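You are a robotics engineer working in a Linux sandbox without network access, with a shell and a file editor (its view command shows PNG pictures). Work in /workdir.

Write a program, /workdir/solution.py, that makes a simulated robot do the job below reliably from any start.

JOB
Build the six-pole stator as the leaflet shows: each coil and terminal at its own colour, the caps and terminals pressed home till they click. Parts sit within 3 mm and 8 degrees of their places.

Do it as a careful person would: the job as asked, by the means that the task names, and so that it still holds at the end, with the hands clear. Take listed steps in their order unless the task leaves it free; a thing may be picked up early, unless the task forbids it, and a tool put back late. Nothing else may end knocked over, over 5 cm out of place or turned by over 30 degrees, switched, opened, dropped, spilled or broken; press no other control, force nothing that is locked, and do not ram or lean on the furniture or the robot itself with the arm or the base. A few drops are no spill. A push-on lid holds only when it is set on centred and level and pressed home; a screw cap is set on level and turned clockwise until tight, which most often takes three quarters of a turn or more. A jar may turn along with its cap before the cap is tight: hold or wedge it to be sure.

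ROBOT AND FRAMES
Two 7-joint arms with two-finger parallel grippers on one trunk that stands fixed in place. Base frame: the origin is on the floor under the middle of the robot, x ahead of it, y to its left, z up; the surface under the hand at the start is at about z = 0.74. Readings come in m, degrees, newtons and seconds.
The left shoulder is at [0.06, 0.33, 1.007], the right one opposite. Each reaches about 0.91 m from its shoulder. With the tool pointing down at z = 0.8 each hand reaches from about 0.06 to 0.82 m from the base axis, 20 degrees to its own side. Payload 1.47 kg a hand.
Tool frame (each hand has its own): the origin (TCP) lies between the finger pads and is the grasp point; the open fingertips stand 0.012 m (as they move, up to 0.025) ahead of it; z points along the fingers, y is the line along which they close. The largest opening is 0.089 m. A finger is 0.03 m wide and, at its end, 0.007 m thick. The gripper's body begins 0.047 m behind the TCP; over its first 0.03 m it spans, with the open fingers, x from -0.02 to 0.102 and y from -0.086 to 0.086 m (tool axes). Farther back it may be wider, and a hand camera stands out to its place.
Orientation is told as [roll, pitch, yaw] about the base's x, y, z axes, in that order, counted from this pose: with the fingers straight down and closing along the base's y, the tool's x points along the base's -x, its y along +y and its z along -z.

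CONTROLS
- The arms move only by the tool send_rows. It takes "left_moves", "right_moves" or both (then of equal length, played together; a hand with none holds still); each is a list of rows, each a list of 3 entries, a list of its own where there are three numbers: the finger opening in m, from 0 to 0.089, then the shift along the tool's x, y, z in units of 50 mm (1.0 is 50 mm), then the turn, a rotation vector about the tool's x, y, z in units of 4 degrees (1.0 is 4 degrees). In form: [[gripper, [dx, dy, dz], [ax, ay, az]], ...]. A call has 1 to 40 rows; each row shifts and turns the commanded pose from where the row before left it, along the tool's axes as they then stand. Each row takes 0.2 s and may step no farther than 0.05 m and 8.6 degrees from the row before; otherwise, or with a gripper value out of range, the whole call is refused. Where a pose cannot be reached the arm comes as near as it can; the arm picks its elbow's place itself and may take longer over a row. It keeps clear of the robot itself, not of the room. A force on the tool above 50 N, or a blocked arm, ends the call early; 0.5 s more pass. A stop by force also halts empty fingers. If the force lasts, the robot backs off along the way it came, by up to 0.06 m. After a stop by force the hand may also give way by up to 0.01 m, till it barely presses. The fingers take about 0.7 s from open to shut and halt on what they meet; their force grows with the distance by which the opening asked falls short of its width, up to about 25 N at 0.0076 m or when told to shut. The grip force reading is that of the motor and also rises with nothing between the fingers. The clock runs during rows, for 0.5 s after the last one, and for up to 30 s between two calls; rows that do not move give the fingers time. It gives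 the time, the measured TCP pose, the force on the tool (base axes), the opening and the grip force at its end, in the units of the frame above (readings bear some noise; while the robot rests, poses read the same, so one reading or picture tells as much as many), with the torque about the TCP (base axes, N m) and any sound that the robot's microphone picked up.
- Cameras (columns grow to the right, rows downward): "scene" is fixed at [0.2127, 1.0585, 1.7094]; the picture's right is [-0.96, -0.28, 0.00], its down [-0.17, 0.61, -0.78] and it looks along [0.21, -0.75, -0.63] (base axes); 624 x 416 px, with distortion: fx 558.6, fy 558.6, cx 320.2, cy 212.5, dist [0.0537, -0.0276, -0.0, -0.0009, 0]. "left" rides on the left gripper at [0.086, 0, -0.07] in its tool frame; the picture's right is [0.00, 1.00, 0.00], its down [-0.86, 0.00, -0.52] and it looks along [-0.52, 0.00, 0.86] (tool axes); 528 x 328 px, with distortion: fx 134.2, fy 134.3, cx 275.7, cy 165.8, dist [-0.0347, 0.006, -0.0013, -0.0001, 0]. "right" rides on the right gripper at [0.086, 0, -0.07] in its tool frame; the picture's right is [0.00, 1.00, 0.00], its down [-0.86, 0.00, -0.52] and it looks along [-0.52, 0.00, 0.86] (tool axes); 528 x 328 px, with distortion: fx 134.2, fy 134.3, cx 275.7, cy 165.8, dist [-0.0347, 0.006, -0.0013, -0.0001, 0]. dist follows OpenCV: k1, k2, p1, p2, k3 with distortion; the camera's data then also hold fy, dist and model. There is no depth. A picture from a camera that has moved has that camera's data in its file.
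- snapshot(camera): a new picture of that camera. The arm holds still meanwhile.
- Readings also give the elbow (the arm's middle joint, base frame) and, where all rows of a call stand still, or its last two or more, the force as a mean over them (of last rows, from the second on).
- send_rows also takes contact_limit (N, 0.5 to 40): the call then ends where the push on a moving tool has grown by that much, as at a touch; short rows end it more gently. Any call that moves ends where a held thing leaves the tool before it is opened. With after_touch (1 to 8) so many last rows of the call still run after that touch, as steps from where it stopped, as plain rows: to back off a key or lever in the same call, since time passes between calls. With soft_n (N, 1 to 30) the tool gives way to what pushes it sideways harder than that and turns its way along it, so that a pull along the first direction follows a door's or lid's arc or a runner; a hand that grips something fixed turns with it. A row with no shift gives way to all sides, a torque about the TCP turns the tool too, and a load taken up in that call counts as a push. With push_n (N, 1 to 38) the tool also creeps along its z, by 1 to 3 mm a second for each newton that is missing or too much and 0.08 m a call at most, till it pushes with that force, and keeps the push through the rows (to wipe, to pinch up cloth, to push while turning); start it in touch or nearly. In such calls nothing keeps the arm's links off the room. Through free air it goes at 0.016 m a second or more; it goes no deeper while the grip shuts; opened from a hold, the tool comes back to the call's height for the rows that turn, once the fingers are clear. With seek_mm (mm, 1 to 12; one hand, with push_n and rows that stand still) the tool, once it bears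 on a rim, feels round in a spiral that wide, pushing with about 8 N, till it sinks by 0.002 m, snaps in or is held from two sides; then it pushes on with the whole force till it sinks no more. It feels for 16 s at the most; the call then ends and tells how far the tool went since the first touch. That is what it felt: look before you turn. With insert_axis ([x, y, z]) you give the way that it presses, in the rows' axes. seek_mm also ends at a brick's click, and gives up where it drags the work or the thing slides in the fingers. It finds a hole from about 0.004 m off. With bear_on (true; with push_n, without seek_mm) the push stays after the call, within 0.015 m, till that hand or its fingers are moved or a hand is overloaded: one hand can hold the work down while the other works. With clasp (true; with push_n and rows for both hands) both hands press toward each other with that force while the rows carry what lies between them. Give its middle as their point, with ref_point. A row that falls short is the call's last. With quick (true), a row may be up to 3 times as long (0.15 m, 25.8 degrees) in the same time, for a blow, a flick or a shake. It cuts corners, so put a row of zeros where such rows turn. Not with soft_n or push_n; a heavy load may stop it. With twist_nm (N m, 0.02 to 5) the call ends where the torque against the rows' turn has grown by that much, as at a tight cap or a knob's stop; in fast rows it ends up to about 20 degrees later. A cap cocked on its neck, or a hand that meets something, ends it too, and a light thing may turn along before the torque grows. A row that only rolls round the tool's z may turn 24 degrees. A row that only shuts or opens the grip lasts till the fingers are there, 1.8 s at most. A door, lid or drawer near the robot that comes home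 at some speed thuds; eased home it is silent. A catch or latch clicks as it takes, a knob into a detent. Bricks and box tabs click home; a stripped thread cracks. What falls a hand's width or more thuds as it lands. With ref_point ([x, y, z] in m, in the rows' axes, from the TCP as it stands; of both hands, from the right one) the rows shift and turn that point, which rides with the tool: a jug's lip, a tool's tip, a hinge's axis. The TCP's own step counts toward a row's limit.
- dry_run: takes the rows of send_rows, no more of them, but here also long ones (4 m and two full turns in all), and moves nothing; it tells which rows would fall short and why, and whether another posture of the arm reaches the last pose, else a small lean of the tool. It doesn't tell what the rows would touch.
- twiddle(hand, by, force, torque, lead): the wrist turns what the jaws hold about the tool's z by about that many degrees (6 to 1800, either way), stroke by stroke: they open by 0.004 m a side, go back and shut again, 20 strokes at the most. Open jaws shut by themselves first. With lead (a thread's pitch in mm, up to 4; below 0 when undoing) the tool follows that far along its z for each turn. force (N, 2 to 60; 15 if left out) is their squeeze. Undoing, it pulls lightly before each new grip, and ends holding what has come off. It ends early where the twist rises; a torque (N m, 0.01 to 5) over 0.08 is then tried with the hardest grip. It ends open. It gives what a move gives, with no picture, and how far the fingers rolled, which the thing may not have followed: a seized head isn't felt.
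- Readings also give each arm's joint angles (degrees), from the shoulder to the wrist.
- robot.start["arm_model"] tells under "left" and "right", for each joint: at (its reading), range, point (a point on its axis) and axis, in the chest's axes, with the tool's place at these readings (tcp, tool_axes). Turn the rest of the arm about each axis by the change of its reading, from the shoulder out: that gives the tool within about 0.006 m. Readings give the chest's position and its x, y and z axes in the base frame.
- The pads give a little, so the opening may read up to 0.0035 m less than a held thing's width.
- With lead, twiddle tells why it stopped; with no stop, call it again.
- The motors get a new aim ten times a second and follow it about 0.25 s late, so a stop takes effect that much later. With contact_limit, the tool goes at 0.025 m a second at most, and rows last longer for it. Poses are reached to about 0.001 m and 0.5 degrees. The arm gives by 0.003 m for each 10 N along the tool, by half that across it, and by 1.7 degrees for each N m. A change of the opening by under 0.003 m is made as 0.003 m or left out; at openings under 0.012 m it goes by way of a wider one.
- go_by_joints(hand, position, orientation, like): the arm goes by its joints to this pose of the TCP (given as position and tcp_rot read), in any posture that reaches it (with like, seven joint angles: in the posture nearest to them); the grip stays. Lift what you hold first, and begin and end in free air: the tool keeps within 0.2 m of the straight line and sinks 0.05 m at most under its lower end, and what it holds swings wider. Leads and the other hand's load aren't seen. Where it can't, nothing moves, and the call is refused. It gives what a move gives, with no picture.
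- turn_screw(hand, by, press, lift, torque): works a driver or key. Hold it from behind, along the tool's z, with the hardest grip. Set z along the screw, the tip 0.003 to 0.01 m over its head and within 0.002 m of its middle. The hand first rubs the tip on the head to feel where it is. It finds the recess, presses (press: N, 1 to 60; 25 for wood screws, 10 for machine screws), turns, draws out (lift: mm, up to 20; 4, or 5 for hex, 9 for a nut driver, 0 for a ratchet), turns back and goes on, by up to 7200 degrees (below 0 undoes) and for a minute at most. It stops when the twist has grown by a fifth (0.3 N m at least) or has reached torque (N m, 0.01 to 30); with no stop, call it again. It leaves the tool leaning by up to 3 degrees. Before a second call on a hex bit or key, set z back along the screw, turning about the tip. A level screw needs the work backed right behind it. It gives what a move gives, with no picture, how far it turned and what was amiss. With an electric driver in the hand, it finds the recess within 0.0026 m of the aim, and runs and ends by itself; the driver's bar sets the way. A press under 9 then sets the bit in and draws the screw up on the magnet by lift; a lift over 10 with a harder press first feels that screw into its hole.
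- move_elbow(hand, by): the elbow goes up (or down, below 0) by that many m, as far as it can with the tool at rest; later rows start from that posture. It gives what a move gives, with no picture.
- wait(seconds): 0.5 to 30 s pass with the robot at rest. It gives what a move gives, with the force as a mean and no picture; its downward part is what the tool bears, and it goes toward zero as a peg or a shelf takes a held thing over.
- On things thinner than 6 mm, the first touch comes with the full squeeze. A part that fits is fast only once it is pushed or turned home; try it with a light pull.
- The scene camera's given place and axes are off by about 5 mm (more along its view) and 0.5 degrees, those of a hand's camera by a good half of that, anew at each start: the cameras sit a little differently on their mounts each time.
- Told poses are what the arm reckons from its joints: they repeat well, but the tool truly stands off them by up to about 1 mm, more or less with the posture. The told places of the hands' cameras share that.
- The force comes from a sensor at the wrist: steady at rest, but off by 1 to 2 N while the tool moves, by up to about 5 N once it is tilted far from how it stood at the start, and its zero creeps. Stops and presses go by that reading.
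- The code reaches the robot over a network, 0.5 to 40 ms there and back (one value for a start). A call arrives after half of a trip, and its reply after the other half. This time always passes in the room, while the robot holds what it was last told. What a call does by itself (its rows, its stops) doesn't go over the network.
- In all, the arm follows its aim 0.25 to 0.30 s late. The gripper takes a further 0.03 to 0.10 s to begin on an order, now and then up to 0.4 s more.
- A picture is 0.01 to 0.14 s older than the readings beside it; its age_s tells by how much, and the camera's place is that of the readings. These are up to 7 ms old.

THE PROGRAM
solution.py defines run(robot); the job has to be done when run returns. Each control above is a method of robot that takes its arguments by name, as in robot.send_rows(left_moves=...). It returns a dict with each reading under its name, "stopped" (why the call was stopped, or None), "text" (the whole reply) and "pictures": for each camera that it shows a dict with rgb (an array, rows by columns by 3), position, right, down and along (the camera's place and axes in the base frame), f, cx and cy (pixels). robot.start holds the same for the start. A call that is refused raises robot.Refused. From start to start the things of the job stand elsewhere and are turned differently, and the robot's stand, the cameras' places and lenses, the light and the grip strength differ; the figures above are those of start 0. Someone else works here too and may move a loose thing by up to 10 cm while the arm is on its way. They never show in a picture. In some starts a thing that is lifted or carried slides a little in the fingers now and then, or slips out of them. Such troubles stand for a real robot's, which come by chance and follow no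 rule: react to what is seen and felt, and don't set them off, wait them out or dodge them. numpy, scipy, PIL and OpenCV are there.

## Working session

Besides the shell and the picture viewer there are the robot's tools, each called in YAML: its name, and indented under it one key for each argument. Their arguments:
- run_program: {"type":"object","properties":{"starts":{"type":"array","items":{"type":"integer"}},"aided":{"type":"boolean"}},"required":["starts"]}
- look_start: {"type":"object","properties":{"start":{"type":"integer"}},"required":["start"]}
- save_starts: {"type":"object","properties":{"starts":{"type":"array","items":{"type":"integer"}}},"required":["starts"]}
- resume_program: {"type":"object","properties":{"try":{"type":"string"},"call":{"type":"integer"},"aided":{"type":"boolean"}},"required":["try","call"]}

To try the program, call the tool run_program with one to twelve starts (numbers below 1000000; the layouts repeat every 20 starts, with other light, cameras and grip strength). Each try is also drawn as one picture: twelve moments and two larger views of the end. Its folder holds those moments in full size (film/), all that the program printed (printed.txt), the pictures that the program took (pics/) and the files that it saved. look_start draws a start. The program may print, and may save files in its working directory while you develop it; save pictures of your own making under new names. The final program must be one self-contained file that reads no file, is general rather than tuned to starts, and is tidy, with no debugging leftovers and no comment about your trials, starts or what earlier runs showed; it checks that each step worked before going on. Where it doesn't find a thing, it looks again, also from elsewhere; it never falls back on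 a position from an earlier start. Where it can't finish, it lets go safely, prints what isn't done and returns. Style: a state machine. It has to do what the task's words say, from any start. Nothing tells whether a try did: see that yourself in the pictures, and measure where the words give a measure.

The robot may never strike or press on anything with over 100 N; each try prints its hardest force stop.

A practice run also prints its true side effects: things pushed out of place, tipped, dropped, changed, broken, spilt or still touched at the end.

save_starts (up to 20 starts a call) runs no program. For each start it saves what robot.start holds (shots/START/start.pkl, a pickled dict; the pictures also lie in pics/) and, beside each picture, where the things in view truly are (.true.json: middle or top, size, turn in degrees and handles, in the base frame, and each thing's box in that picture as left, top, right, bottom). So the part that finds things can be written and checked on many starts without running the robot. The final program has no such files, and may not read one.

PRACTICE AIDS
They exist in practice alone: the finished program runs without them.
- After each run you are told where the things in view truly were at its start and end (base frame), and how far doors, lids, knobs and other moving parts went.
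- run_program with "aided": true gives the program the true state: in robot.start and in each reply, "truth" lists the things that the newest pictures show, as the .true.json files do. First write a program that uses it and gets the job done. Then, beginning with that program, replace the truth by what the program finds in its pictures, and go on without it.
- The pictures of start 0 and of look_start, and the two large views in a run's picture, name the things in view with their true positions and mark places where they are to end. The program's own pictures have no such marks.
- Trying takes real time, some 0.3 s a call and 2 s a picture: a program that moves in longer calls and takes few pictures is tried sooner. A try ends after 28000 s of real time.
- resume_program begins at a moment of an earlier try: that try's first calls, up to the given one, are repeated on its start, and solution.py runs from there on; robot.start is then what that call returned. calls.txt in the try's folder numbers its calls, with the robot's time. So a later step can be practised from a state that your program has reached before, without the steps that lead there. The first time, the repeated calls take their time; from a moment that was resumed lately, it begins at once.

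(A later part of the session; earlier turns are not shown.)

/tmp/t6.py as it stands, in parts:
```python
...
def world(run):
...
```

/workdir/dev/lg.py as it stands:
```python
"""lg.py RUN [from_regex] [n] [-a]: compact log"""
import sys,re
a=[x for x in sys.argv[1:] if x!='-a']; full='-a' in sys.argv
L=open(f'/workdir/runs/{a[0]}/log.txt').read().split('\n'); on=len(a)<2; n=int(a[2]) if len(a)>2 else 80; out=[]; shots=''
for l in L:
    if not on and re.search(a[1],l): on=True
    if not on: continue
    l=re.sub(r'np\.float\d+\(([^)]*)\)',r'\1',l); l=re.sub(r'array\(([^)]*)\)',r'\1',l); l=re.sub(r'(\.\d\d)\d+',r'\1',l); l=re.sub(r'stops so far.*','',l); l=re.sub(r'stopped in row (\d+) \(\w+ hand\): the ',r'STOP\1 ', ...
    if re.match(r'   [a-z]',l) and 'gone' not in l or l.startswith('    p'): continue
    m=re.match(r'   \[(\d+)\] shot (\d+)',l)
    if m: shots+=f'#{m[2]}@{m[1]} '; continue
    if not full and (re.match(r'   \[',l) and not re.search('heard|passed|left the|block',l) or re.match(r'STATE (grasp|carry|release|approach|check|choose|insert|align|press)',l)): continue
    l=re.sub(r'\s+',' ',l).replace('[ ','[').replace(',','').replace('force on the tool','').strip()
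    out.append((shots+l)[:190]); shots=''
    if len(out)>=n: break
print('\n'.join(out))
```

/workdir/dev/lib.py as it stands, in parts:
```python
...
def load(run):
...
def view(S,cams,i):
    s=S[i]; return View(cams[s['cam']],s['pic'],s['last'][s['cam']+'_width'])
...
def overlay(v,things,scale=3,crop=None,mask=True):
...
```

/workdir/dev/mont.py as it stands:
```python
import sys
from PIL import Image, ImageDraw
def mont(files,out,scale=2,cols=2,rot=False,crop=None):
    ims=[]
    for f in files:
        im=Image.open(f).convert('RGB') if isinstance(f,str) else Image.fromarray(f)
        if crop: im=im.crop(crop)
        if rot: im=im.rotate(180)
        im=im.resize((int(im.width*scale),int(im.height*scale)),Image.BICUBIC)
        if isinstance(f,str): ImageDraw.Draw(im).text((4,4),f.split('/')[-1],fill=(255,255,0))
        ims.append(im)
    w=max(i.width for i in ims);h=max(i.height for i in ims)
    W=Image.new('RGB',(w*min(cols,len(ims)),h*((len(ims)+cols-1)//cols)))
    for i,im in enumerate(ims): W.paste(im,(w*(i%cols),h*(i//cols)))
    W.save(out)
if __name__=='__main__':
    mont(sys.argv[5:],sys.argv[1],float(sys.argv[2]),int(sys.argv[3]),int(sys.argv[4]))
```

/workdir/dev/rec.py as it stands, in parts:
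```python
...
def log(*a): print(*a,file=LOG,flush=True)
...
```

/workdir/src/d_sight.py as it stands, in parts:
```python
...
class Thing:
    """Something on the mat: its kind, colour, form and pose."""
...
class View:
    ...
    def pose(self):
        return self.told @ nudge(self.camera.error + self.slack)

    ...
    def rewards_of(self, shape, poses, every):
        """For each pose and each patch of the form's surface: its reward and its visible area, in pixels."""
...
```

run_program:
  starts: [43,44,45,46,48,49]
  aided: true

```text
start 43: the program ran to its end; ended at 1151 s after 664 calls; force stops 0; side effects: none; picture: runs/015_start43/film.png
truly, at the start (base frame, m): yellow-topped pole coil middle [0.322, 0.113, 0.774], turned 103.0 degrees; green-topped pole coil middle [0.511, 0.16, 0.774], turned 164.0 degrees; red-topped pole coil middle [0.347, 0.355, 0.774], turned -40.0 degrees; yellow-topped pole coil middle [0.516, 0.089, 0.774], turned 85.0 degrees; green-topped pole coil middle [0.447, 0.139, 0.774], turned 158.0 degrees; red-topped pole coil middle [0.348, 0.27, 0.774], turned -46.0 degrees; cream pole wedge middle [0.312, 0.014, 0.774], turned -45.0 degrees; cream pole wedge middle [0.572, 0.257, 0.774], turned -10.0 degrees; cream pole wedge middle [0.627, -0.081, 0.774], turned 10.0 degrees; cream pole wedge middle [0.703, 0.381, 0.774], turned 145.0 degrees; cream pole wedge middle [0.52, 0.273, 0.774], turned -98.0 degrees; cream pole wedge middle [0.503, 0.389, 0.774], turned -9.0 degrees; black connection ring middle [0.542, -0.229, 0.747], turned 159.0 degrees; white push cap middle [0.52, -0.364, 0.747], turned 72.0 degrees; white push cap middle [0.414, -0.48, 0.747], turned 6.0 degrees; white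 push cap middle [0.589, -0.386, 0.747], turned 14.0 degrees
truly, at the end (base frame, m): yellow-topped pole coil middle [0.47, -0.079, 0.78], turned -90.0 degrees; green-topped pole coil middle [0.512, -0.054, 0.78], turned -32.0 degrees; red-topped pole coil middle [0.428, -0.054, 0.78], turned -150.0 degrees; yellow-topped pole coil middle [0.47, 0.018, 0.78], turned 90.0 degrees; green-topped pole coil middle [0.428, -0.006, 0.78], turned 149.0 degrees; red-topped pole coil middle [0.512, -0.006, 0.78], turned 31.0 degrees; cream pole wedge middle [0.522, -0.03, 0.78], turned -1.0 degrees; cream pole wedge middle [0.496, 0.015, 0.78], turned 60.0 degrees; cream pole wedge middle [0.496, -0.074, 0.78], turned -60.0 degrees; cream pole wedge middle [0.445, -0.075, 0.78], turned -120.0 degrees; cream pole wedge middle [0.418, -0.029, 0.78], turned 180.0 degrees; black connection ring middle [0.481, -0.03, 0.821], turned -90.0 degrees; white push cap middle [0.442, 0.04, 0.831], turned 71.0 degrees; white push cap middle [0.442, -0.101, 0.831], turned 135.0 degrees; white push cap middle [0.546, -0.03, 0.831], turned 112.0 degrees; yellow phase terminal middle [0.29, -0.291, 0.747], turned -31.0 degrees
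d=self.side, position=goal[:3, 3].tolist(),
              ~~~~~~~~~~~~~~~~~~~~~~~^^^^^^^^^^^^^^^^^^^^^^^^^^^^^^^^^^^^^^^^^^^^^^^
                                      orientation=tool_angles(goal).tolist(), **like))
                                      ^^^^^^^^^^^^^^^^^^^^^^^^^^^^^^^^^^^^^^^^^^^^^^^
  File "solution.py", line 1586, in g
    r=f(**k); s.n+=1
           ~~~~~~~~~~~~^^
Refused: it found no way there; nothing moved

start 44: the program ran to its end; ended at 2050 s after 1012 calls; force stops 0; side effects: none; picture: runs/015_start44/film.png
truly, at the start (base frame, m): yellow-topped pole coil middle [0.388, 0.215, 0.774], turned -32.0 degrees; green-topped pole coil middle [0.515, 0.175, 0.774], turned -125.0 degrees; red-topped pole coil middle [0.351, 0.375, 0.774], turned -68.0 degrees; yellow-topped pole coil middle [0.386, 0.112, 0.774], turned -86.0 degrees; green-topped pole coil middle [0.348, 0.28, 0.774], turned -68.0 degrees; red-topped pole coil middle [0.513, 0.277, 0.774], turned 25.0 degrees; cream pole wedge middle [0.617, 0.315, 0.774], turned -141.0 degrees; cream pole wedge middle [0.605, 0.401, 0.774], turned 28.0 degrees; cream pole wedge middle [0.522, 0.364, 0.774], turned -14.0 degrees; cream pole wedge middle [0.588, 0.231, 0.774], turned 50.0 degrees; cream pole wedge middle [0.755, 0.327, 0.774], turned -52.0 degrees; cream pole wedge middle [0.454, 0.208, 0.774], turned -143.0 degrees; black connection ring middle [0.561, -0.19, 0.747], turned -81.0 degrees; white push cap middle [0.448, -0.305, 0.747], turned 135.0 degrees; white push cap middle [0.501, -0.348, 0.747], turned 10.0 degrees; white push cap middle [0.562, -0.309, 0.747], turned 110.0 degrees
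truly, at the end (base frame, m): yellow-topped pole coil middle [0.519, -0.029, 0.78], turned -88.0 degrees; green-topped pole coil middle [0.562, -0.004, 0.78], turned -31.0 degrees; red-topped pole coil middle [0.478, -0.004, 0.78], turned -150.0 degrees; yellow-topped pole coil middle [0.521, 0.069, 0.78], turned 91.0 degrees; green-topped pole coil middle [0.478, 0.044, 0.78], turned 150.0 degrees; red-topped pole coil middle [0.563, 0.044, 0.78], turned 31.0 degrees; cream pole wedge middle [0.494, 0.066, 0.78], turned 120.0 degrees; cream pole wedge middle [0.494, -0.025, 0.78], turned -118.0 degrees; cream pole wedge middle [0.468, 0.02, 0.78], turned 180.0 degrees; cream pole wedge middle [0.546, 0.065, 0.78], turned 61.0 degrees; cream pole wedge middle [0.545, -0.023, 0.78], turned -61.0 degrees; cream pole wedge middle [0.573, 0.02, 0.78], turned 0.0 degrees; black connection ring middle [0.531, 0.02, 0.821], turned -90.0 degrees; white push cap middle [0.492, -0.051, 0.831], turned 158.0 degrees; white push cap middle [0.596, 0.02, 0.831], turned 45.0 degrees; white push cap middle [0.492, 0.09, 0.831], turned 71.0 degrees
Not done: red terminal at 210 degrees, green terminal at 180 degrees, yellow terminal at 150 degrees

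start 45: the program ran to its end; ended at 1187 s after 684 calls; force stops 0; side effects: none; picture: runs/015_start45/film.png
truly, at the start (base frame, m): yellow-topped pole coil middle [0.375, 0.177, 0.774], turned 175.0 degrees; green-topped pole coil middle [0.438, 0.263, 0.774], turned -2.0 degrees; red-topped pole coil middle [0.49, 0.321, 0.774], turned -177.0 degrees; yellow-topped pole coil middle [0.341, 0.099, 0.774], turned 0.0 degrees; green-topped pole coil middle [0.293, 0.293, 0.774], turned 7.0 degrees; red-topped pole coil middle [0.555, 0.328, 0.774], turned 147.0 degrees; cream pole wedge middle [0.583, 0.043, 0.774], turned -30.0 degrees; cream pole wedge middle [0.534, 0.157, 0.774], turned -163.0 degrees; cream pole wedge middle [0.289, -0.006, 0.774], turned -27.0 degrees; cream pole wedge middle [0.306, 0.445, 0.774], turned -65.0 degrees; cream pole wedge middle [0.372, 0.242, 0.774], turned -85.0 degrees; cream pole wedge middle [0.596, 0.125, 0.774], turned -67.0 degrees; black connection ring middle [0.52, -0.213, 0.747], turned -85.0 degrees; white push cap middle [0.408, -0.127, 0.747], turned -33.0 degrees; white push cap middle [0.395, -0.327, 0.747], turned -106.0 degrees; yellow phase terminal middle [0.289, -0.171, 0.747], turned 78.0 degrees
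truly, at the end (base frame, m): yellow-topped pole coil middle [0.469, -0.029, 0.78], turned -90.0 degrees; green-topped pole coil middle [0.513, -0.004, 0.78], turned -31.0 degrees; red-topped pole coil middle [0.428, -0.004, 0.78], turned -149.0 degrees; yellow-topped pole coil middle [0.471, 0.069, 0.78], turned 91.0 degrees; green-topped pole coil middle [0.429, 0.045, 0.78], turned 152.0 degrees; red-topped pole coil middle [0.512, 0.043, 0.78], turned 32.0 degrees; cream pole wedge middle [0.523, 0.02, 0.78], turned 0.0 degrees; cream pole wedge middle [0.496, 0.065, 0.78], turned 61.0 degrees; cream pole wedge middle [0.418, 0.02, 0.78], turned -179.0 degrees; cream pole wedge middle [0.495, -0.023, 0.78], turned -60.0 degrees; cream pole wedge middle [0.444, -0.024, 0.78], turned -120.0 degrees; cream pole wedge middle [0.445, 0.065, 0.78], turned 120.0 degrees; black connection ring middle [0.48, 0.02, 0.821], turned -90.0 degrees; white push cap middle [0.442, -0.05, 0.831], turned 113.0 degrees; white push cap middle [0.546, 0.02, 0.831], turned -61.0 degrees; white push cap middle [0.442, 0.09, 0.831], turned 174.0 degrees
Done.

start 46: the program ran to its end; ended at 2283 s after 1098 calls; force stops 0; side effects: none; picture: runs/015_start46/film.png
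truly, at the start (base frame, m): yellow-topped pole coil middle [0.36, 0.012, 0.774], turned -40.0 degrees; green-topped pole coil middle [0.475, 0.226, 0.774], turned -166.0 degrees; red-topped pole coil middle [0.399, 0.178, 0.774], turned -46.0 degrees; yellow-topped pole coil middle [0.547, 0.085, 0.774], turned 7.0 degrees; green-topped pole coil middle [0.341, 0.114, 0.774], turned 3.0 degrees; red-topped pole coil middle [0.586, 0.305, 0.774], turned -62.0 degrees; cream pole wedge middle [0.718, 0.198, 0.774], turned -158.0 degrees; cream pole wedge middle [0.481, 0.152, 0.774], turned 142.0 degrees; cream pole wedge middle [0.581, 0.03, 0.774], turned 71.0 degrees; cream pole wedge middle [0.639, 0.152, 0.774], turned -131.0 degrees; cream pole wedge middle [0.656, 0.254, 0.774], turned 99.0 degrees; cream pole wedge middle [0.359, 0.245, 0.774], turned 128.0 degrees; black connection ring middle [0.55, -0.29, 0.747], turned 9.0 degrees; white push cap middle [0.435, -0.434, 0.747], turned 27.0 degrees; white push cap middle [0.561, -0.483, 0.747], turned 5.0 degrees; white push cap middle [0.541, -0.407, 0.747], turned -77.0 degrees
truly, at the end (base frame, m): yellow-topped pole coil middle [0.52, -0.129, 0.78], turned -91.0 degrees; green-topped pole coil middle [0.562, -0.104, 0.78], turned -31.0 degrees; red-topped pole coil middle [0.563, -0.056, 0.78], turned 31.0 degrees; yellow-topped pole coil middle [0.521, -0.032, 0.78], turned 92.0 degrees; green-topped pole coil middle [0.478, -0.055, 0.78], turned 151.0 degrees; red-topped pole coil middle [0.477, -0.104, 0.78], turned -150.0 degrees; cream pole wedge middle [0.467, -0.081, 0.78], turned -180.0 degrees; cream pole wedge middle [0.546, -0.034, 0.78], turned 61.0 degrees; cream pole wedge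 middle [0.572, -0.08, 0.78], turned 0.0 degrees; cream pole wedge middle [0.494, -0.035, 0.78], turned 120.0 degrees; cream pole wedge middle [0.494, -0.126, 0.78], turned -119.0 degrees; cream pole wedge middle [0.547, -0.125, 0.78], turned -60.0 degrees; black connection ring middle [0.531, -0.08, 0.821], turned -90.0 degrees; white push cap middle [0.492, -0.01, 0.831], turned -21.0 degrees; white push cap middle [0.492, -0.151, 0.831], turned 48.0 degrees; white push cap middle [0.596, -0.08, 0.831], turned -32.0 degrees
Not done: red terminal at 210 degrees, green terminal at 180 degrees, yellow terminal at 150 degrees

start 48: the program ran to its end; ended at 2771 s after 1355 calls; force stops 0; side effects: none; picture: runs/015_start48/film.png
truly, at the start (base frame, m): yellow-topped pole coil middle [0.385, 0.15, 0.774], turned 172.0 degrees; green-topped pole coil middle [0.526, 0.171, 0.774], turned -24.0 degrees; red-topped pole coil middle [0.287, 0.321, 0.774], turned -125.0 degrees; yellow-topped pole coil middle [0.302, 0.028, 0.774], turned 180.0 degrees; green-topped pole coil middle [0.297, 0.092, 0.774], turned -79.0 degrees; red-topped pole coil middle [0.379, 0.214, 0.774], turned 99.0 degrees; cream pole wedge middle [0.468, 0.131, 0.774], turned 74.0 degrees; cream pole wedge middle [0.566, 0.072, 0.774], turned -22.0 degrees; cream pole wedge middle [0.52, 0.333, 0.774], turned -70.0 degrees; cream pole wedge middle [0.368, 0.284, 0.774], turned -117.0 degrees; cream pole wedge middle [0.544, -0.126, 0.774], turned 131.0 degrees; cream pole wedge middle [0.255, 0.391, 0.774], turned 175.0 degrees; black connection ring middle [0.44, -0.266, 0.747], turned -180.0 degrees; white push cap middle [0.25, -0.339, 0.747], turned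 -97.0 degrees; white push cap middle [0.512, -0.379, 0.747], turned 58.0 degrees; white push cap middle [0.568, -0.351, 0.747], turned 0.0 degrees
truly, at the end (base frame, m): yellow-topped pole coil middle [0.419, -0.129, 0.78], turned -90.0 degrees; green-topped pole coil middle [0.462, -0.104, 0.78], turned -31.0 degrees; red-topped pole coil middle [0.377, -0.104, 0.78], turned -149.0 degrees; yellow-topped pole coil middle [0.42, -0.031, 0.78], turned 90.0 degrees; green-topped pole coil middle [0.378, -0.055, 0.78], turned 150.0 degrees; red-topped pole coil middle [0.462, -0.056, 0.78], turned 30.0 degrees; cream pole wedge middle [0.394, -0.035, 0.78], turned 120.0 degrees; cream pole wedge middle [0.446, -0.035, 0.78], turned 61.0 degrees; cream pole wedge middle [0.369, -0.079, 0.78], turned -179.0 degrees; cream pole wedge middle [0.473, -0.08, 0.78], turned 0.0 degrees; cream pole wedge middle [0.446, -0.126, 0.78], turned -59.0 degrees; black connection ring middle [0.431, -0.08, 0.821], turned -90.0 degrees; white push cap middle [0.496, -0.08, 0.831], turned -59.0 degrees; white push cap middle [0.392, -0.01, 0.831], turned -41.0 degrees; white push cap middle [0.391, -0.151, 0.831], turned 73.0 degrees; yellow phase terminal middle [0.3, -0.337, 0.764], turned -92.0 degrees
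Not done: red terminal at 210 degrees, green terminal at 180 degrees, yellow terminal at 150 degrees

start 49: the program ran to its end; ended at 1325 s after 777 calls; force stops 0; side effects: st yellow terminal is still touched; picture: runs/015_start49/film.png
truly, at the start (base frame, m): yellow-topped pole coil middle [0.246, 0.137, 0.774], turned 135.0 degrees; green-topped pole coil middle [0.369, 0.235, 0.774], turned 54.0 degrees; red-topped pole coil middle [0.339, 0.375, 0.774], turned 174.0 degrees; yellow-topped pole coil middle [0.388, 0.164, 0.774], turned 51.0 degrees; green-topped pole coil middle [0.31, 0.311, 0.774], turned -119.0 degrees; red-topped pole coil middle [0.489, 0.236, 0.774], turned -3.0 degrees; cream pole wedge middle [0.617, -0.076, 0.774], turned -178.0 degrees; cream pole wedge middle [0.301, 0.124, 0.774], turned -96.0 degrees; cream pole wedge middle [0.282, -0.012, 0.774], turned -95.0 degrees; cream pole wedge middle [0.501, 0.172, 0.774], turned -112.0 degrees; cream pole wedge middle [0.256, 0.427, 0.774], turned 131.0 degrees; cream pole wedge middle [0.48, 0.481, 0.774], turned 81.0 degrees; black connection ring middle [0.481, -0.182, 0.747], turned -90.0 degrees; white push cap middle [0.294, -0.333, 0.747], turned -77.0 degrees; white push cap middle [0.319, -0.3, 0.747], turned 12.0 degrees; white push cap middle [0.478, -0.34, 0.747], turned 34.0 degrees
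truly, at the end (base frame, m): yellow-topped pole coil middle [0.42, -0.028, 0.78], turned -90.0 degrees; green-topped pole coil middle [0.378, 0.045, 0.78], turned 150.0 degrees; red-topped pole coil middle [0.378, -0.004, 0.78], turned -149.0 degrees; yellow-topped pole coil middle [0.421, 0.068, 0.78], turned 93.0 degrees; green-topped pole coil middle [0.462, -0.005, 0.78], turned -30.0 degrees; red-topped pole coil middle [0.462, 0.043, 0.78], turned 33.0 degrees; cream pole wedge middle [0.447, 0.065, 0.78], turned 61.0 degrees; cream pole wedge middle [0.473, 0.02, 0.78], turned 0.0 degrees; cream pole wedge middle [0.395, 0.065, 0.78], turned 123.0 degrees; cream pole wedge middle [0.394, -0.025, 0.78], turned -121.0 degrees; cream pole wedge middle [0.446, -0.026, 0.78], turned -62.0 degrees; black connection ring middle [0.43, 0.02, 0.821], turned -90.0 degrees; white push cap middle [0.392, -0.051, 0.831], turned -13.0 degrees; white push cap middle [0.496, 0.02, 0.831], turned 41.0 degrees; white push cap middle [0.392, 0.09, 0.831], turned 46.0 degrees; yellow phase terminal middle [0.34, 0.161, 0.97], turned -46.0 degrees
d=self.side, position=goal[:3, 3].tolist(),
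              ~~~~~~~~~~~~~~~~~~~~~~~^^^^^^^^^^^^^^^^^^^^^^^^^^^^^^^^^^^^^^^^^^^^^^^
                                      orientation=tool_angles(goal).tolist(), **like))
                                      ^^^^^^^^^^^^^^^^^^^^^^^^^^^^^^^^^^^^^^^^^^^^^^^
  File "solution.py", line 1586, in g
    r=f(**k); s.n+=1
           ~~~~~~~~~~~~^^
Refused: it found no way there; nothing moved
```

```bash
cd /workdir; for s in 43 44 45 46 48 49; do echo "== $s"; grep -E "^   (block|.* terminal)|^missing" runs/015_start$s/log.txt | head -5 | cut -c1-100; done; python3 dev/lg.py 015_start43 'plan red terminal' 40 | cut -c1-170
```

```text
== 43
   block              350.1  -244.7   0.0 yaw  180.0 tilt   0.0 0.76
   yellow terminal    305.9  -299.9   7.0 yaw  -29.4 tilt  90.0 0.75
   green terminal     402.5  -248.8   7.0 yaw -121.5 tilt  90.0 0.66
   red terminal       321.4  -242.1   7.0 yaw  -44.5 tilt  90.0 0.65
missing [] [ 248. -620.  940.  556.] [(array([-1.1,  1.6,  2.8]), array([ 0.4, -1. ,  1.5])), (array
== 44
   block              399.7  -195.5  -0.0 yaw  180.0 tilt   0.0 0.73
   green terminal     458.0  -104.2   7.0 yaw  -19.9 tilt  90.0 0.76
   yellow terminal    322.9  -280.6   7.0 yaw  155.8 tilt  90.0 0.73
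missing [('terminal', 'red')] [ 300. -572.  976.  608.] [(array([-0. , -0.2,  5.4]), array([-2.1,  0
   block              399.7  -195.5  -0.0 yaw  180.0 tilt   0.0 0.73
== 45
   block              349.0  -195.1   0.0 yaw    0.1 tilt   0.0 0.78
   green terminal     361.3     0.3   7.0 yaw  -18.9 tilt  90.0 0.79
   yellow terminal    291.3  -153.2   7.0 yaw   78.5 tilt  90.0 0.74
   red terminal       293.1  -128.6   7.0 yaw  -90.2 tilt  90.0 0.65
missing [] [ 248. -568.  936.  604.] [(array([ 2.6, -1.5, -2.4]), array([-5.6,  0.1,  1.3])), (array
== 46
   block              398.5  -294.2  -0.0 yaw  179.9 tilt   0.0 0.72
   yellow terminal    346.4  -370.6   7.0 yaw  151.3 tilt  90.0 0.7
   green terminal     351.1  -238.7   7.0 yaw   54.3 tilt  90.0 0.56
missing [('terminal', 'red')] [ 300. -668.  976.  508.] [(array([-0. , -0.8,  5. ]), array([-3.6, -3
   block              398.5  -294.2  -0.0 yaw  179.9 tilt   0.0 0.72
== 48
   block              299.7  -295.0   0.0 yaw  180.0 tilt   0.0 0.69
   green terminal     266.2  -217.3   7.0 yaw  -38.7 tilt  90.0 0.76
   red terminal       232.0  -245.4   7.0 yaw  134.1 tilt  90.0 0.68
missing [('terminal', 'yellow')] [ 200. -668.  888.  508.] [(array([ 0.8, -0.9, -5.2]), array([-1.2,
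   block              299.7  -295.0   0.0 yaw  180.0 tilt   0.0 0.69
== 49
   block              300.9  -194.3  -0.0 yaw -180.0 tilt   0.0 0.8
   yellow terminal    384.1  -333.9   7.0 yaw -178.4 tilt  90.0 0.78
   green terminal     304.7   -74.0   7.0 yaw  -38.6 tilt  90.0 0.77
   red terminal       225.6  -199.3   7.0 yaw  140.5 tilt  90.0 0.65
missing [] [ 200. -572.  892.  604.] [(array([-1. ,  0.9, -2.9]), array([-0.7, -0.2, -0.2])), (array
plan red terminal 321.4 -242.1 7.0 yaw -44.5 tilt 90.0 left Step(kind='terminal' colour='red' angle=210) cost 5.3 pick [-0. 60. 135.5] goal [423.3 -55.6 817.3] [-0.1 -29.
#109@586 #110@588 seen red terminal 322.2 -240.8 7.0 yaw -43.8 tilt 90.0 0.69 (0.72 433.26) [(1.41 0.7) (1.03 0.51)] [1.4 0.7]
#111@592 held 0.46 (0.70 325.81) ([-1.4 -0.5 -1.4] [-0. -0. -0.])
#112@596 stayed 0.92 [-0.9 -0.4 -0. 0.1 0.7]
tight [0.76] ([-1.4 -0.5 -1.4] [-0. -0. -0.])
base [0.8 -1. -0.4] ring 469.9 -30.3 74.9 yaw -0.1 tilt 0.1
peck (0 0) [0.5 -0.8 1.6]
#113@602 check [0.61 0.60] (0.66 230.09) [-0. -0.3 0.7] [0.6 0.6 165.1]
[607] send l t1059 n10 [424. -56.6 876.6] [-0.6 -0.2 30.0] F [0.8 -0.1 10.9] w 0.0 heard: snap
press 12 [-0.1 -0.1 -2.2] [-0.4 1.1 10.3] 1
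#114@611 plan green terminal 402.5 -248.8 7.0 yaw -121.5 tilt 90.0 left None cost 4.4 pick [-0. 30. 58.5] goal [474. -209.2 747. ] [-0. 30. 150.]
#115@615 #116@617 seen green terminal 403.0 -247.7 7.0 yaw -124.4 tilt 90.0 0.73 (0.84 419.10) [(1.57 0.73) (1.19 0.53)] [1.3 2.9]
#117@621 held 0.50 (0.72 342.36) ([0.3 -0.2 0.6] [-0.2 0.  0.4])
#118@625 stayed 0.95 [-0.6 -0.4 -0.1 0.1 0.6]
STATE set_down ('green terminal' None)
plan green terminal 474.0 -209.2 7.0 yaw -30.0 tilt 90.0 left Step(kind='terminal' colour='green' angle=180) cost 5.7 pick [-0. 60. 150.] goal [416.2 -29.1 817.3] [-0.1 -
#119@634 #120@636 seen green terminal 476.4 -206.2 7.0 yaw -30.4 tilt 90.0 0.56 (0.75 431.73) [(1.32 0.56) (0.97 0.43)] [3.9 0.4]
#121@641 held 0.49 (0.70 324.46) ([-1.  -0.5 0.5] [1.1 0.  -0.6])
#122@646 stayed 0.59 [-1.2 -0.4 0.6 0.7 1.3]
tight [0.80] ([-1.  -0.5 0.5] [1.1 0.  -0.6])
base [0.3 -0.4 -0.2] ring 469.5 -29.7 75.1 yaw -0.2 tilt 0.1
peck (0 0) [0.9 -0.3 -0.3]
#123@652 check [0.61 0.61] (0.69 234.97) [0.5 0.4 1.9] [0.5 -0.2 180. ]
[657] send l t1139 n10 [417.4 -29.4 876.7] [-0.4 -0.5 -0.2] F [-0.2 1.2 11.5] w 0.0 heard: snap
press 12 [0.8 0.1 -2.2] [-0.5 1.5 10.4] 1
#124@661 plan yellow terminal 305.9 -299.9 7.0 yaw -29.4 tilt 90.0 left Step(kind='terminal' colour='yellow' angle=150) cost 4.9 pick [0. 60. 150.6] goal [423.4 -2.7 817.
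Traceback (most recent call last):
File "solution.py" line 1599 in run
STATE[0]=state.__name__; log('STATE'STATE[0]getattr(b'move'None) and (str(b.move.part)b.move.step and b.move.step.angle)); t=_time.process_time(); state=state()
~~~~~^^
File "solution.py" line 1352 in approach
if not self.travel(raised(hover 0.05)):
~~~~~~~~~~~^^^^^^^^^^^^^^^^^^^^^^
File "solution.py" line 1223 in travel
arm.jump(higher)
~~~~~~~~^^^^^^^^
File "solution.py" line 242 in jump
self.note(self.robot.go_by_joints(hand=self.side position=goal[:3 3].tolist()
~~~~~~~~~~~~~~~~~~~~~~~^^^^^^^^^^^^^^^^^^^^^^^^^^^^^^^^^^^^^^^^^^^^^^^
orientation=tool_angles(goal).tolist() **like))
```

```bash
cd /workdir; for s in 43 44 45 46 48 49; do echo "== $s"; python3 - $s <<'E'
import re,sys
L=open(f'/workdir/runs/015_start{sys.argv[1]}/log.txt').read().split('\n'); out=[]; cur=''
for l in L:
    l=re.sub(r'np\.float\d+\(([^)]*)\)',r'\1',l)
    if l.startswith('  plan'):
        out.append(cur); w=l.split(); k=[x for x in w if x in('coil','wedge','ring','cap','terminal')][0]; cur=k[:2]+('>' if 'None' in l else '')
    elif l.startswith('  stayed'): cur+=' s%.2f'%float(l.split()[1])
    elif l.startswith('  SLID'): cur+=' SLID'
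    elif l.startswith('  peck'): cur+=' p%.0f'%float(l.strip(']').split()[-1])
    elif l.startswith('  check'): cur+=' z'+re.findall(r'\[([^\]]*)\]',l)[1].split()[2]
    elif l.startswith('  press'): cur+=' P'+l.split()[1]+('!' if l.split()[-1]!='0' else '')
    elif l.startswith('STATE') and l.split()[1] in('search','dropped','put_aside'): cur+=' '+l.split()[1][:4].upper()
    elif 'go_b' in l: cur+=' j'
out.append(cur); print(' | '.join(out)[:1500])
E
done
```

```text
== 43
 j | co s0.87 p-0 z-1.2 | co j s0.72 p-0 z-0.2 | co s0.90 p0 z0.2 | co s0.95 p-0 z-0. | co s0.62 p0 z0.5 | co s0.46 SLID p4 p4 p4 z0. | we s0.81 p45 p46 p43 p45 p45 p45 p43 p45 p24 PUT_ s0.98 | we s0.86 p45 p45 p22 p45 p45 p45 p54 p45 p9 z2.3 | we | we s0.64 p43 p44 p9 z1.1 | we s0.98 p9 z1.2 | we s1.00 p9 z1. | we s0.91 p43 p43 p9 z1.3 | we s1.00 p9 z-1.5 | ri s0.95 p-0 z0.2 | ca s0.93 p1 z1.8 P12 P22! | ca s0.71 p4 p5 p1 z0.8 P12 P22! | ca s0.92 p1 z1.2 P12! | te j s0.92 p2 z0.7 P12! | te> s0.96 | te j s0.60 p-0 z1.9 P12! | te j
== 44
 | co s0.76 p-0 z-0.3 | co s0.77 p0 z0.9 | co s0.78 p0 z-0.3 | co s0.77 p-0 z-1.1 | co s0.67 p-0 z0.7 | co s0.68 p0 z1.4 | we s0.86 p9 z1.5 | we s0.98 p9 z1.7 | we s1.00 p10 z1.1 | we s0.98 p10 z1.2 | we s1.00 p10 z1.7 | we s0.94 p9 z-1.2 | ri s0.97 p14 p0 z0.2 | ca s1.00 p0 z1.3 P12 P22 P30! | ca s0.65 p0 z2.4 P12 P22! | ca s0.71 p0 z1.4 P12 P22! SEAR j j SEAR j j SEAR j j SEAR j j SEAR j j SEAR j j SEAR j j SEAR j j SEAR j j SEAR j j SEAR j j SEAR j j SEAR
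== 45
 j | co s0.99 p-0 z-1.5 | co s0.82 p-0 z1. | co s0.89 p-0 z0.8 | co s0.93 p-1 z3.5 | co s0.44 SLID PUT_ s0.67 | co | co s0.65 p-0 z2.3 | co | co s0.50 SLID PUT_ s0.94 | co | co s0.84 p-0 z1.8 | we s0.82 p10 z3.4 | we s0.92 p54 p8 z1.1 | we s0.74 p9 z2.2 | we s0.81 p10 z1.7 | we s0.91 p9 z3.2 | we s0.96 p53 p53 p9 z4.2 | ri s0.97 p14 p-0 z0.2 | ca s0.56 p1 z1.4 P12 P22 P30! | ca SEAR j | ca s0.64 p0 z0.7 P12 P22! | ca s0.84 p0 z1.7 P12 P22 P30! | te s0.72 p0 z1.1 P12 P22! | te s0.70 p2 z1.2 P12 P22! | te> s0.85 | te | te s0.63 p0 z1.1 P12 P22!
== 46
 j j j | co s0.89 p34 p36 p-0 z1. | co s0.82 p-0 z1.2 | co s0.60 p-0 z-0.2 | co s0.78 p-1 z-0.4 | co s0.83 p-0 z-0.4 | co s0.76 p-1 z0.3 | we s0.97 p44 p45 p9 z0.9 | we s0.31 SLID p10 z0.5 | we s0.74 p30 p45 p10 z2.2 | we j s0.86 p10 z0.9 | we j s0.99 p9 z0.6 | we s1.00 p43 p42 p10 z1.3 | ri SEAR j j | ri s0.98 p0 z-0.2 | ca s0.94 p-0 z0.9 P12 P22! | ca j s1.00 p0 z1.7 P12 P22! | ca s0.73 p0 z1. P12 P22! SEAR j j SEAR j j SEAR j j SEAR j j SEAR j j SEAR j j SEAR j j SEAR j j SEAR j j SEAR j j SEAR j j SEAR j j SEAR
== 48
 j | co s0.91 p-0 z-1.5 | co s0.93 p0 z-0.4 | co s0.86 p-0 z0.2 | co s0.95 p0 z0.3 | co s0.70 p-0 z0.4 | co s0.75 p-0 z0.4 | we s0.65 p42 p45 p8 z0.7 | we s0.75 p10 z1.2 | we DROP SEAR | we s1.00 p9 z0.6 | we | we | we s0.94 p9 z-0.7 | we s0.42 SLID p9 z0.4 | we s1.00 p10 z0.5 | ri SEAR j j j | ri s0.98 p4 z-0.2 | ca s0.89 p1 z1.5 P12 P22 P30! | ca j s0.80 p1 z1.3 P12 P22! | ca s0.73 p0 z2. P12 P22 P30! | te SEAR j j j | te SEAR j j j | te SEAR j j j | te SEAR j j j | te DROP SEAR j j j | te SEAR j j j j | te SEAR j j j j | te SEAR j j j j | te SEAR j j j j | te SEAR j j j j | te SEAR j j j j | te SEAR j j j j
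== 49
 j j | co s0.98 p0 z-0.2 | co s0.78 p0 z0.3 | co s0.96 p-0 z-1.4 | co s0.82 p0 z0.2 | co s0.79 p37 p11 p37 p37 p37 PUT_ s0.40 SLID | co s0.87 p37 p11 p38 p3 z2.1 | co s0.82 p0 z1.1 | we s1.00 p43 p45 p9 z2. | we s0.80 p45 p45 p9 z1.5 | we s0.80 p54 p23 p9 z2.8 | we j s0.97 p9 z1.7 | we s1.00 p44 p44 p22 p43 p31 p45 p9 z2.8 | we s1.00 p45 p45 p42 p45 p10 z1.8 | ri s0.97 p14 p14 p18 p17 p12 p18 p16 p15 p18 PUT_ s0.83 | ri SEAR | ri | ri s0.95 p15 p0 z0.2 | ca s0.85 p7 p1 z2. P12 P22 P30! | ca s0.72 p5 p1 z0.9 P12 P22! | ca s0.87 p4 p4 p0 z0.3 P12 P22 P30! | te j s0.77 p2 z1. P12 P22! | te s0.83 p1 z0.9 P12 P22! | te s0.53 SLID PUT_ PUT_ j
```

```bash
cd /workdir; cat > dev/sm.py <<'E'
import re,sys,glob
for d in sorted(sum((glob.glob(f'/workdir/runs/{a}*') for a in sys.argv[1:]),[])):
    L=open(d+'/log.txt').read().split('\n'); out=[]; cur=''
    for l in L:
        l=re.sub(r'np\.float\d+\(([^)]*)\)',r'\1',l)
        if l.startswith('  plan'):
            out.append(cur); w=l.split(); k=[x for x in w if x in('coil','wedge','ring','cap','terminal')][0]; cur=k[:2]+('L' if 'left' in l else 'R')+('>' if 'None' in l else '')
        elif l.startswith('  stayed') and float(l.split()[1])<0.7: cur+=' s%.2f'%float(l.split()[1])
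        elif l.startswith('  SLID'): cur+=' SLID'
        elif l.startswith('  peck'): cur+=' p%.0f'%float(l.strip(']').split()[-1])
        elif l.startswith('  press') and l.split()[-1]!='0': cur+=' P'+l.split()[1]
        elif l.startswith('STATE') and l.split()[1] not in('survey','choose','approach','grasp','carry','align','insert','release','check','press','set_down','finish'): cur+=' '+l.split()[1][:4].upper()
        elif 'go_b' in l: cur+=' j'
        elif 'Traceback' in l: cur+=' CRASH'
        elif 'REFUSED' in l: cur+=' REF'
        elif 'pop' in l: cur+=' POP'
        elif 'thud' in l: cur+=' thud'
    out.append(cur); print(d.split('/')[-1],re.sub(r'( SEAR( j)*){3,}',' SEAR*',' | '.join(out)).replace('p-0','p0')[:1200])
E
cat > /tmp/t11.py <<'E'
exec(open('/workdir/dev/lib.py').read())
ims=[]
for run in('015_start44','015_start46','015_start48'):
    S,cams=load(run); w=pickle.load(open(f'/workdir/runs/{run}/world.pkl','rb')); T=[Thing(*t) for t in w['things']]; B=[t for t in T if t.kind=='block'][0]
    for h in cams: cams[h].error=w['errors'][h]
    idx=[i for i,s in enumerate(S) if s['tag']=='survey']
    V=sorted((view(S,cams,i) for i in idx),key=lambda v:-v.rewards_of(B.shape,B.pose[None],5)[1].sum())
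    for v in V[:3]: ims.append(overlay(v,[t for t in T if t.kind in('terminal','block')],3,(B.centre,80),False))
mont(ims,'/tmp/a.png',.8,3)
E
python3 /tmp/t11.py
```

```text
(no output)
```

View /tmp/a.png

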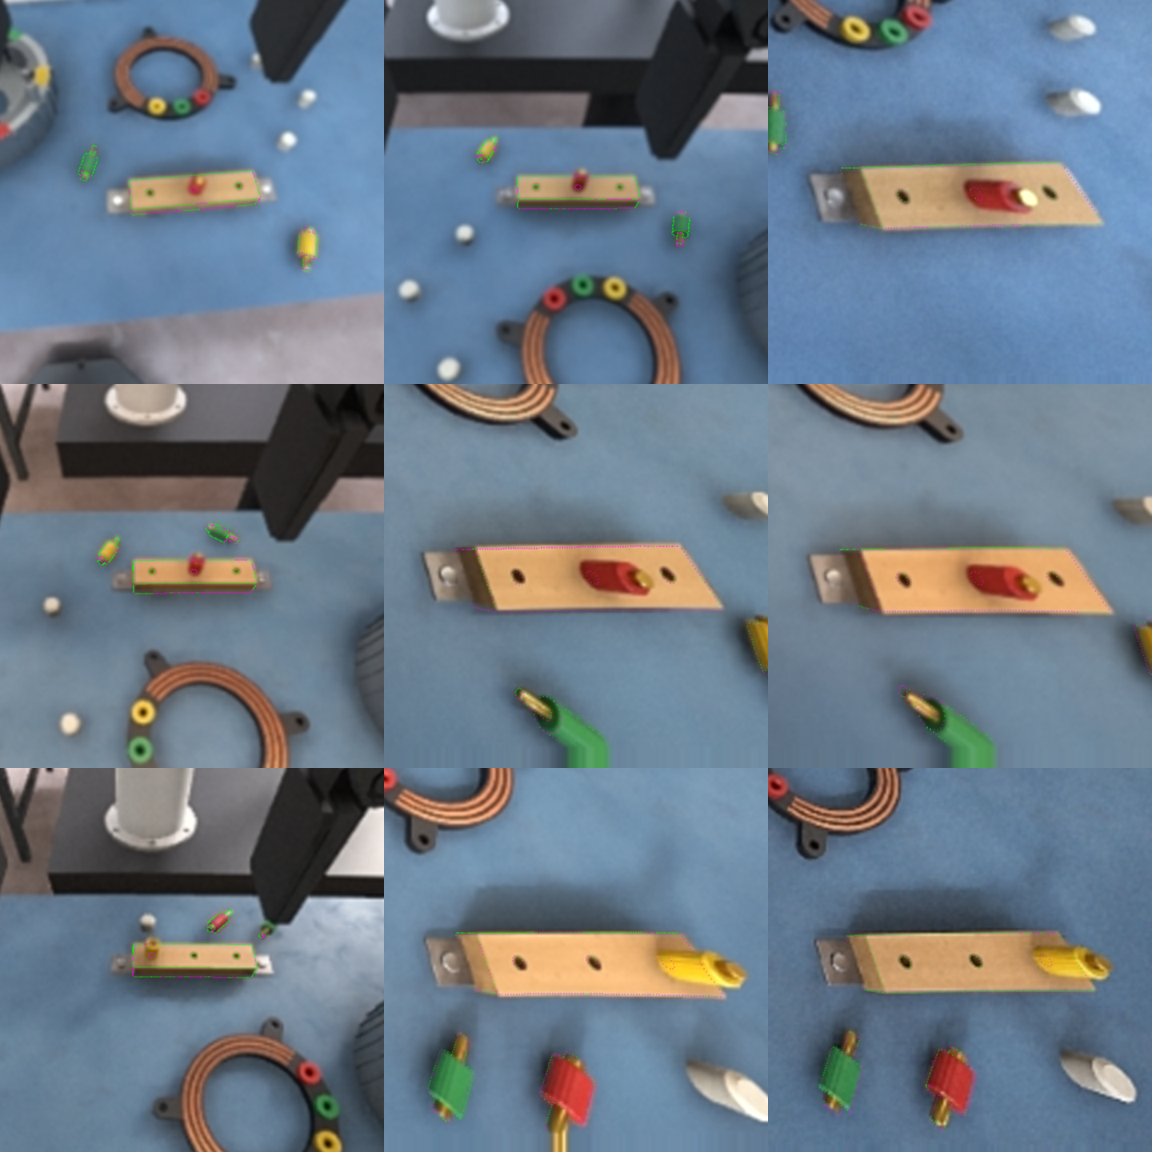

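```bash
cd /workdir; python3 dev/lg.py 015_start48 'plan red terminal' 22 -a | cut -c1-150; grep -A12 'STATE dropped' runs/015_start48/log.txt | grep -c . ; python3 dev/lg.py 015_start49 'plan yellow terminal' 34 -a | cut -c1-150 | grep -v STATE
```

```text
plan red terminal 232.0 -245.4 7.0 yaw 134.1 tilt 90.0 right Step(kind='terminal' colour='red' angle=210) cost 7.5 pick [-0. 60. -45.9] goal [373.9 -1
STATE approach ('red terminal' 210)
[556] send r t998 n37 [282.6 -296.6 891.4] [-0.5 59.8 -46.5] F [0.5 0.1 0.3] w 21.2
[557] send r t1000 n5 [281.8 -296.7 843.7] [-0.7 59.8 -46.6] F [0.5 -0.1 0.3] w 21.2
[558] send r t1001 n2 [283.1 -297.4 842.2] [-0.2 60.3 -46.1] F [0.4 -0.1 0.2] w 21.2
#130@559 [560] send r t1002 n5 [282.8 -297.6 787.7] [-0.2 60.3 -46.1] F [0.6 0.1 0.5] w 21.2
#131@561 seen red terminal 233.0 -245.1 7.0 yaw 132.6 tilt 90.0 0.74 (0.70 426.23) [(1.44 0.74) (1.08 0.57)] [1. 1.5]
STATE grasp ('red terminal' 210)
[562] send r t1004 n3 [272.9 -289. 779.6] [-0.2 60.3 -47.4] F [0.5 -0.2 0.2] w 21.2
[563] send r t1006 n7 [262.3 -276.5 770.1] [-0.2 60.3 -47.4] F [0.8 0.3 2.9] w 21.2 STOP7  changed
[564] send r t1007 n5 [285.5 -302.6 790.3] [-0.2 60.3 -47.4] F [0.3 0.1 0.4] w 21.2
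STATE search ('red terminal' 210)
[565] send r t1011 n15 [246. -259.4 920.2] [0.1 0.1 0.1] F [0.4 -0.2 -0.2] w 88.8
[566] send r t1012 n2 [246.3 -258.3 920. ] [0.1 0.2 0.0] F [0.5 0.1 -0.2] w 88.8
#132@567 [568] send r t1020 n37 [245.9 -258.3 920. ] [0.0 0.1 100.3] F [0.5 -0.1 -0.1] w 88.8
[569] send r t1021 n2 [245.5 -258.6 940.4] [0.0 0.1 100.3] F [0.6 -0.2 -0.3] w 88.8
[570] go_b r t1023 n0 [245.8 -258.9 939.8] [0.2 0.0 100.0] F [0.5 0.0 -0.2] w 88.8
[571] send r t1024 n3 [245.8 -259. 920. ] [0.1 0.0 100.0] F [0.6 -0.2 -0.3] w 88.8
#133@572 [573] send r t1030 n25 [245.5 -258.7 920.3] [-0.2 0.0 -160.2] F [0.5 -0.1 -0.2] w 88.8
#134@574 [575] send r t1035 n24 [245.6 -258.3 920.1] [-0.2 0.0 -69.9] F [0.4 -0.1 -0.4] w 88.8
[576] send r t1036 n2 [244.9 -258.7 940. ] [0.1 0.0 -70.0] F [0.4 0.0 -0.6] w 88.8
[577] go_b r t1038 n0 [245.8 -259.1 940. ] [0.1 0.0 -69.9] F [0.5 -0.1 -0.1] w 88.8
27
plan yellow terminal 384.1 -333.9 7.0 yaw -178.4 tilt 90.0 right Step(kind='terminal' colour='yellow' angle=150) cost 6.4 pick [-0. 60. 1.6] goal [375
[754] send r t1288 n14 [455.5 -332.8 906.8] [-0.2 59.9 1.3] F [0.2 0.7 0.2] w 28.2
[755] send r t1290 n6 [455. -332.8 842.1] [-0.3 59.9 1.2] F [0.1 0.2 0.6] w 28.2
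[756] send r t1291 n2 [457.1 -331.3 842.6] [-0.3 59.9 1.3] F [0.0 0.5 0.4] w 28.2
#132@757 [758] send r t1292 n5 [456.7 -331.5 787.4] [-0.3 59.9 1.3] F [0.0 0.3 0.2] w 28.2
#133@759 seen yellow terminal 384.0 -332.9 7.0 yaw 179.3 tilt 90.0 0.68 (0.80 427.30) [(1.48 0.69) (1.18 0.58)] [1.1 2.3]
[760] send r t1294 n3 [443.8 -333.5 780.4] [0.3 60.2 -0.5] F [0.2 0.5 0.4] w 28.2
[761] send r t1295 n2 [443.9 -333.4 779.1] [0.3 60.2 -0.5] F [0.2 0.2 0.3] w 28.2
[762] send r t1296 n7 [422. -333. 766.2] [0.3 60.2 -0.5] F [0.2 0.3 0.2] w 28.2
[763] send r t1298 n3 [422.1 -333.1 766.3] [-0.7 60.1 -1.4] F [0.5 0.0 0.6] w 14.1
#134@764 held 0.47 (0.80 332.39) ([0.7 1.2 -0.1] [0.6 -0.  -0.4])
[765] send r t1299 n4 [421.6 -333. 786. ] [-0.7 60.1 -1.4] F [0.2 0.3 0.0] w 14.1
[766] send r t1306 n29 [363.9 63.6 907. ] [0.8 -29.9 -60.5] F [-1.1 -0.5 0.9] w 14.1
[767] send r t1307 n4 [364.1 63. 871. ] [0.8 -29.9 -60.5] F [-0.8 -0.3 0.8] w 14.1
[768] send r t1308 n2 [365.1 63. 872.4] [0.8 -29.9 -60.5] F [-0.8 -0.5 1.0] w 14.1
#135@769 stayed 0.52 [-0.2 0.1 0.4 1.1 1.5]
SLID 0.77 ([-3.5 1.  0.3] [0.4 20.7 -0.1])
[770] send r t1310 n4 [364.9 62.9 893. ] [0.8 -29.9 -60.5] F [-0.9 -0.4 0.8] w 14.1
[771] send r t1316 n26 [332.7 170.4 909.9] [0.5 39.4 134.8] F [-1.0 -0.9 0.9] w 14.1
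[772] send r t1318 n10 [332.9 170.1 875.7] [0.6 39.4 134.8] F [-0.8 -0.9 1.0] w 14.1 right hand out of reach approached as far as the arm can: row 3 (
[773] send r t1319 n4 [332.9 170.2 876. ] [0.6 39.4 134.8] F [-0.9 -1.0 1.1] w 14.1 right hand out of reach approached as far as the arm can: row 1 (r
[774] send r t1321 n4 [333. 170.3 896.2] [0.5 39.4 134.8] F [-0.9 -1.0 0.9] w 14.1
[775] send r t1324 n16 [332.6 170.1 995. ] [0.3 39.3 134.4] F [-0.6 -0.8 1.0] w 14.1
[776] send r t1325 n1 [332.6 170.1 994.9] [0.3 39.3 134.4] F [-0.7 -0.8 1.0] w 14.1
Traceback (most recent call last):
File "solution.py" line 1599 in run
```

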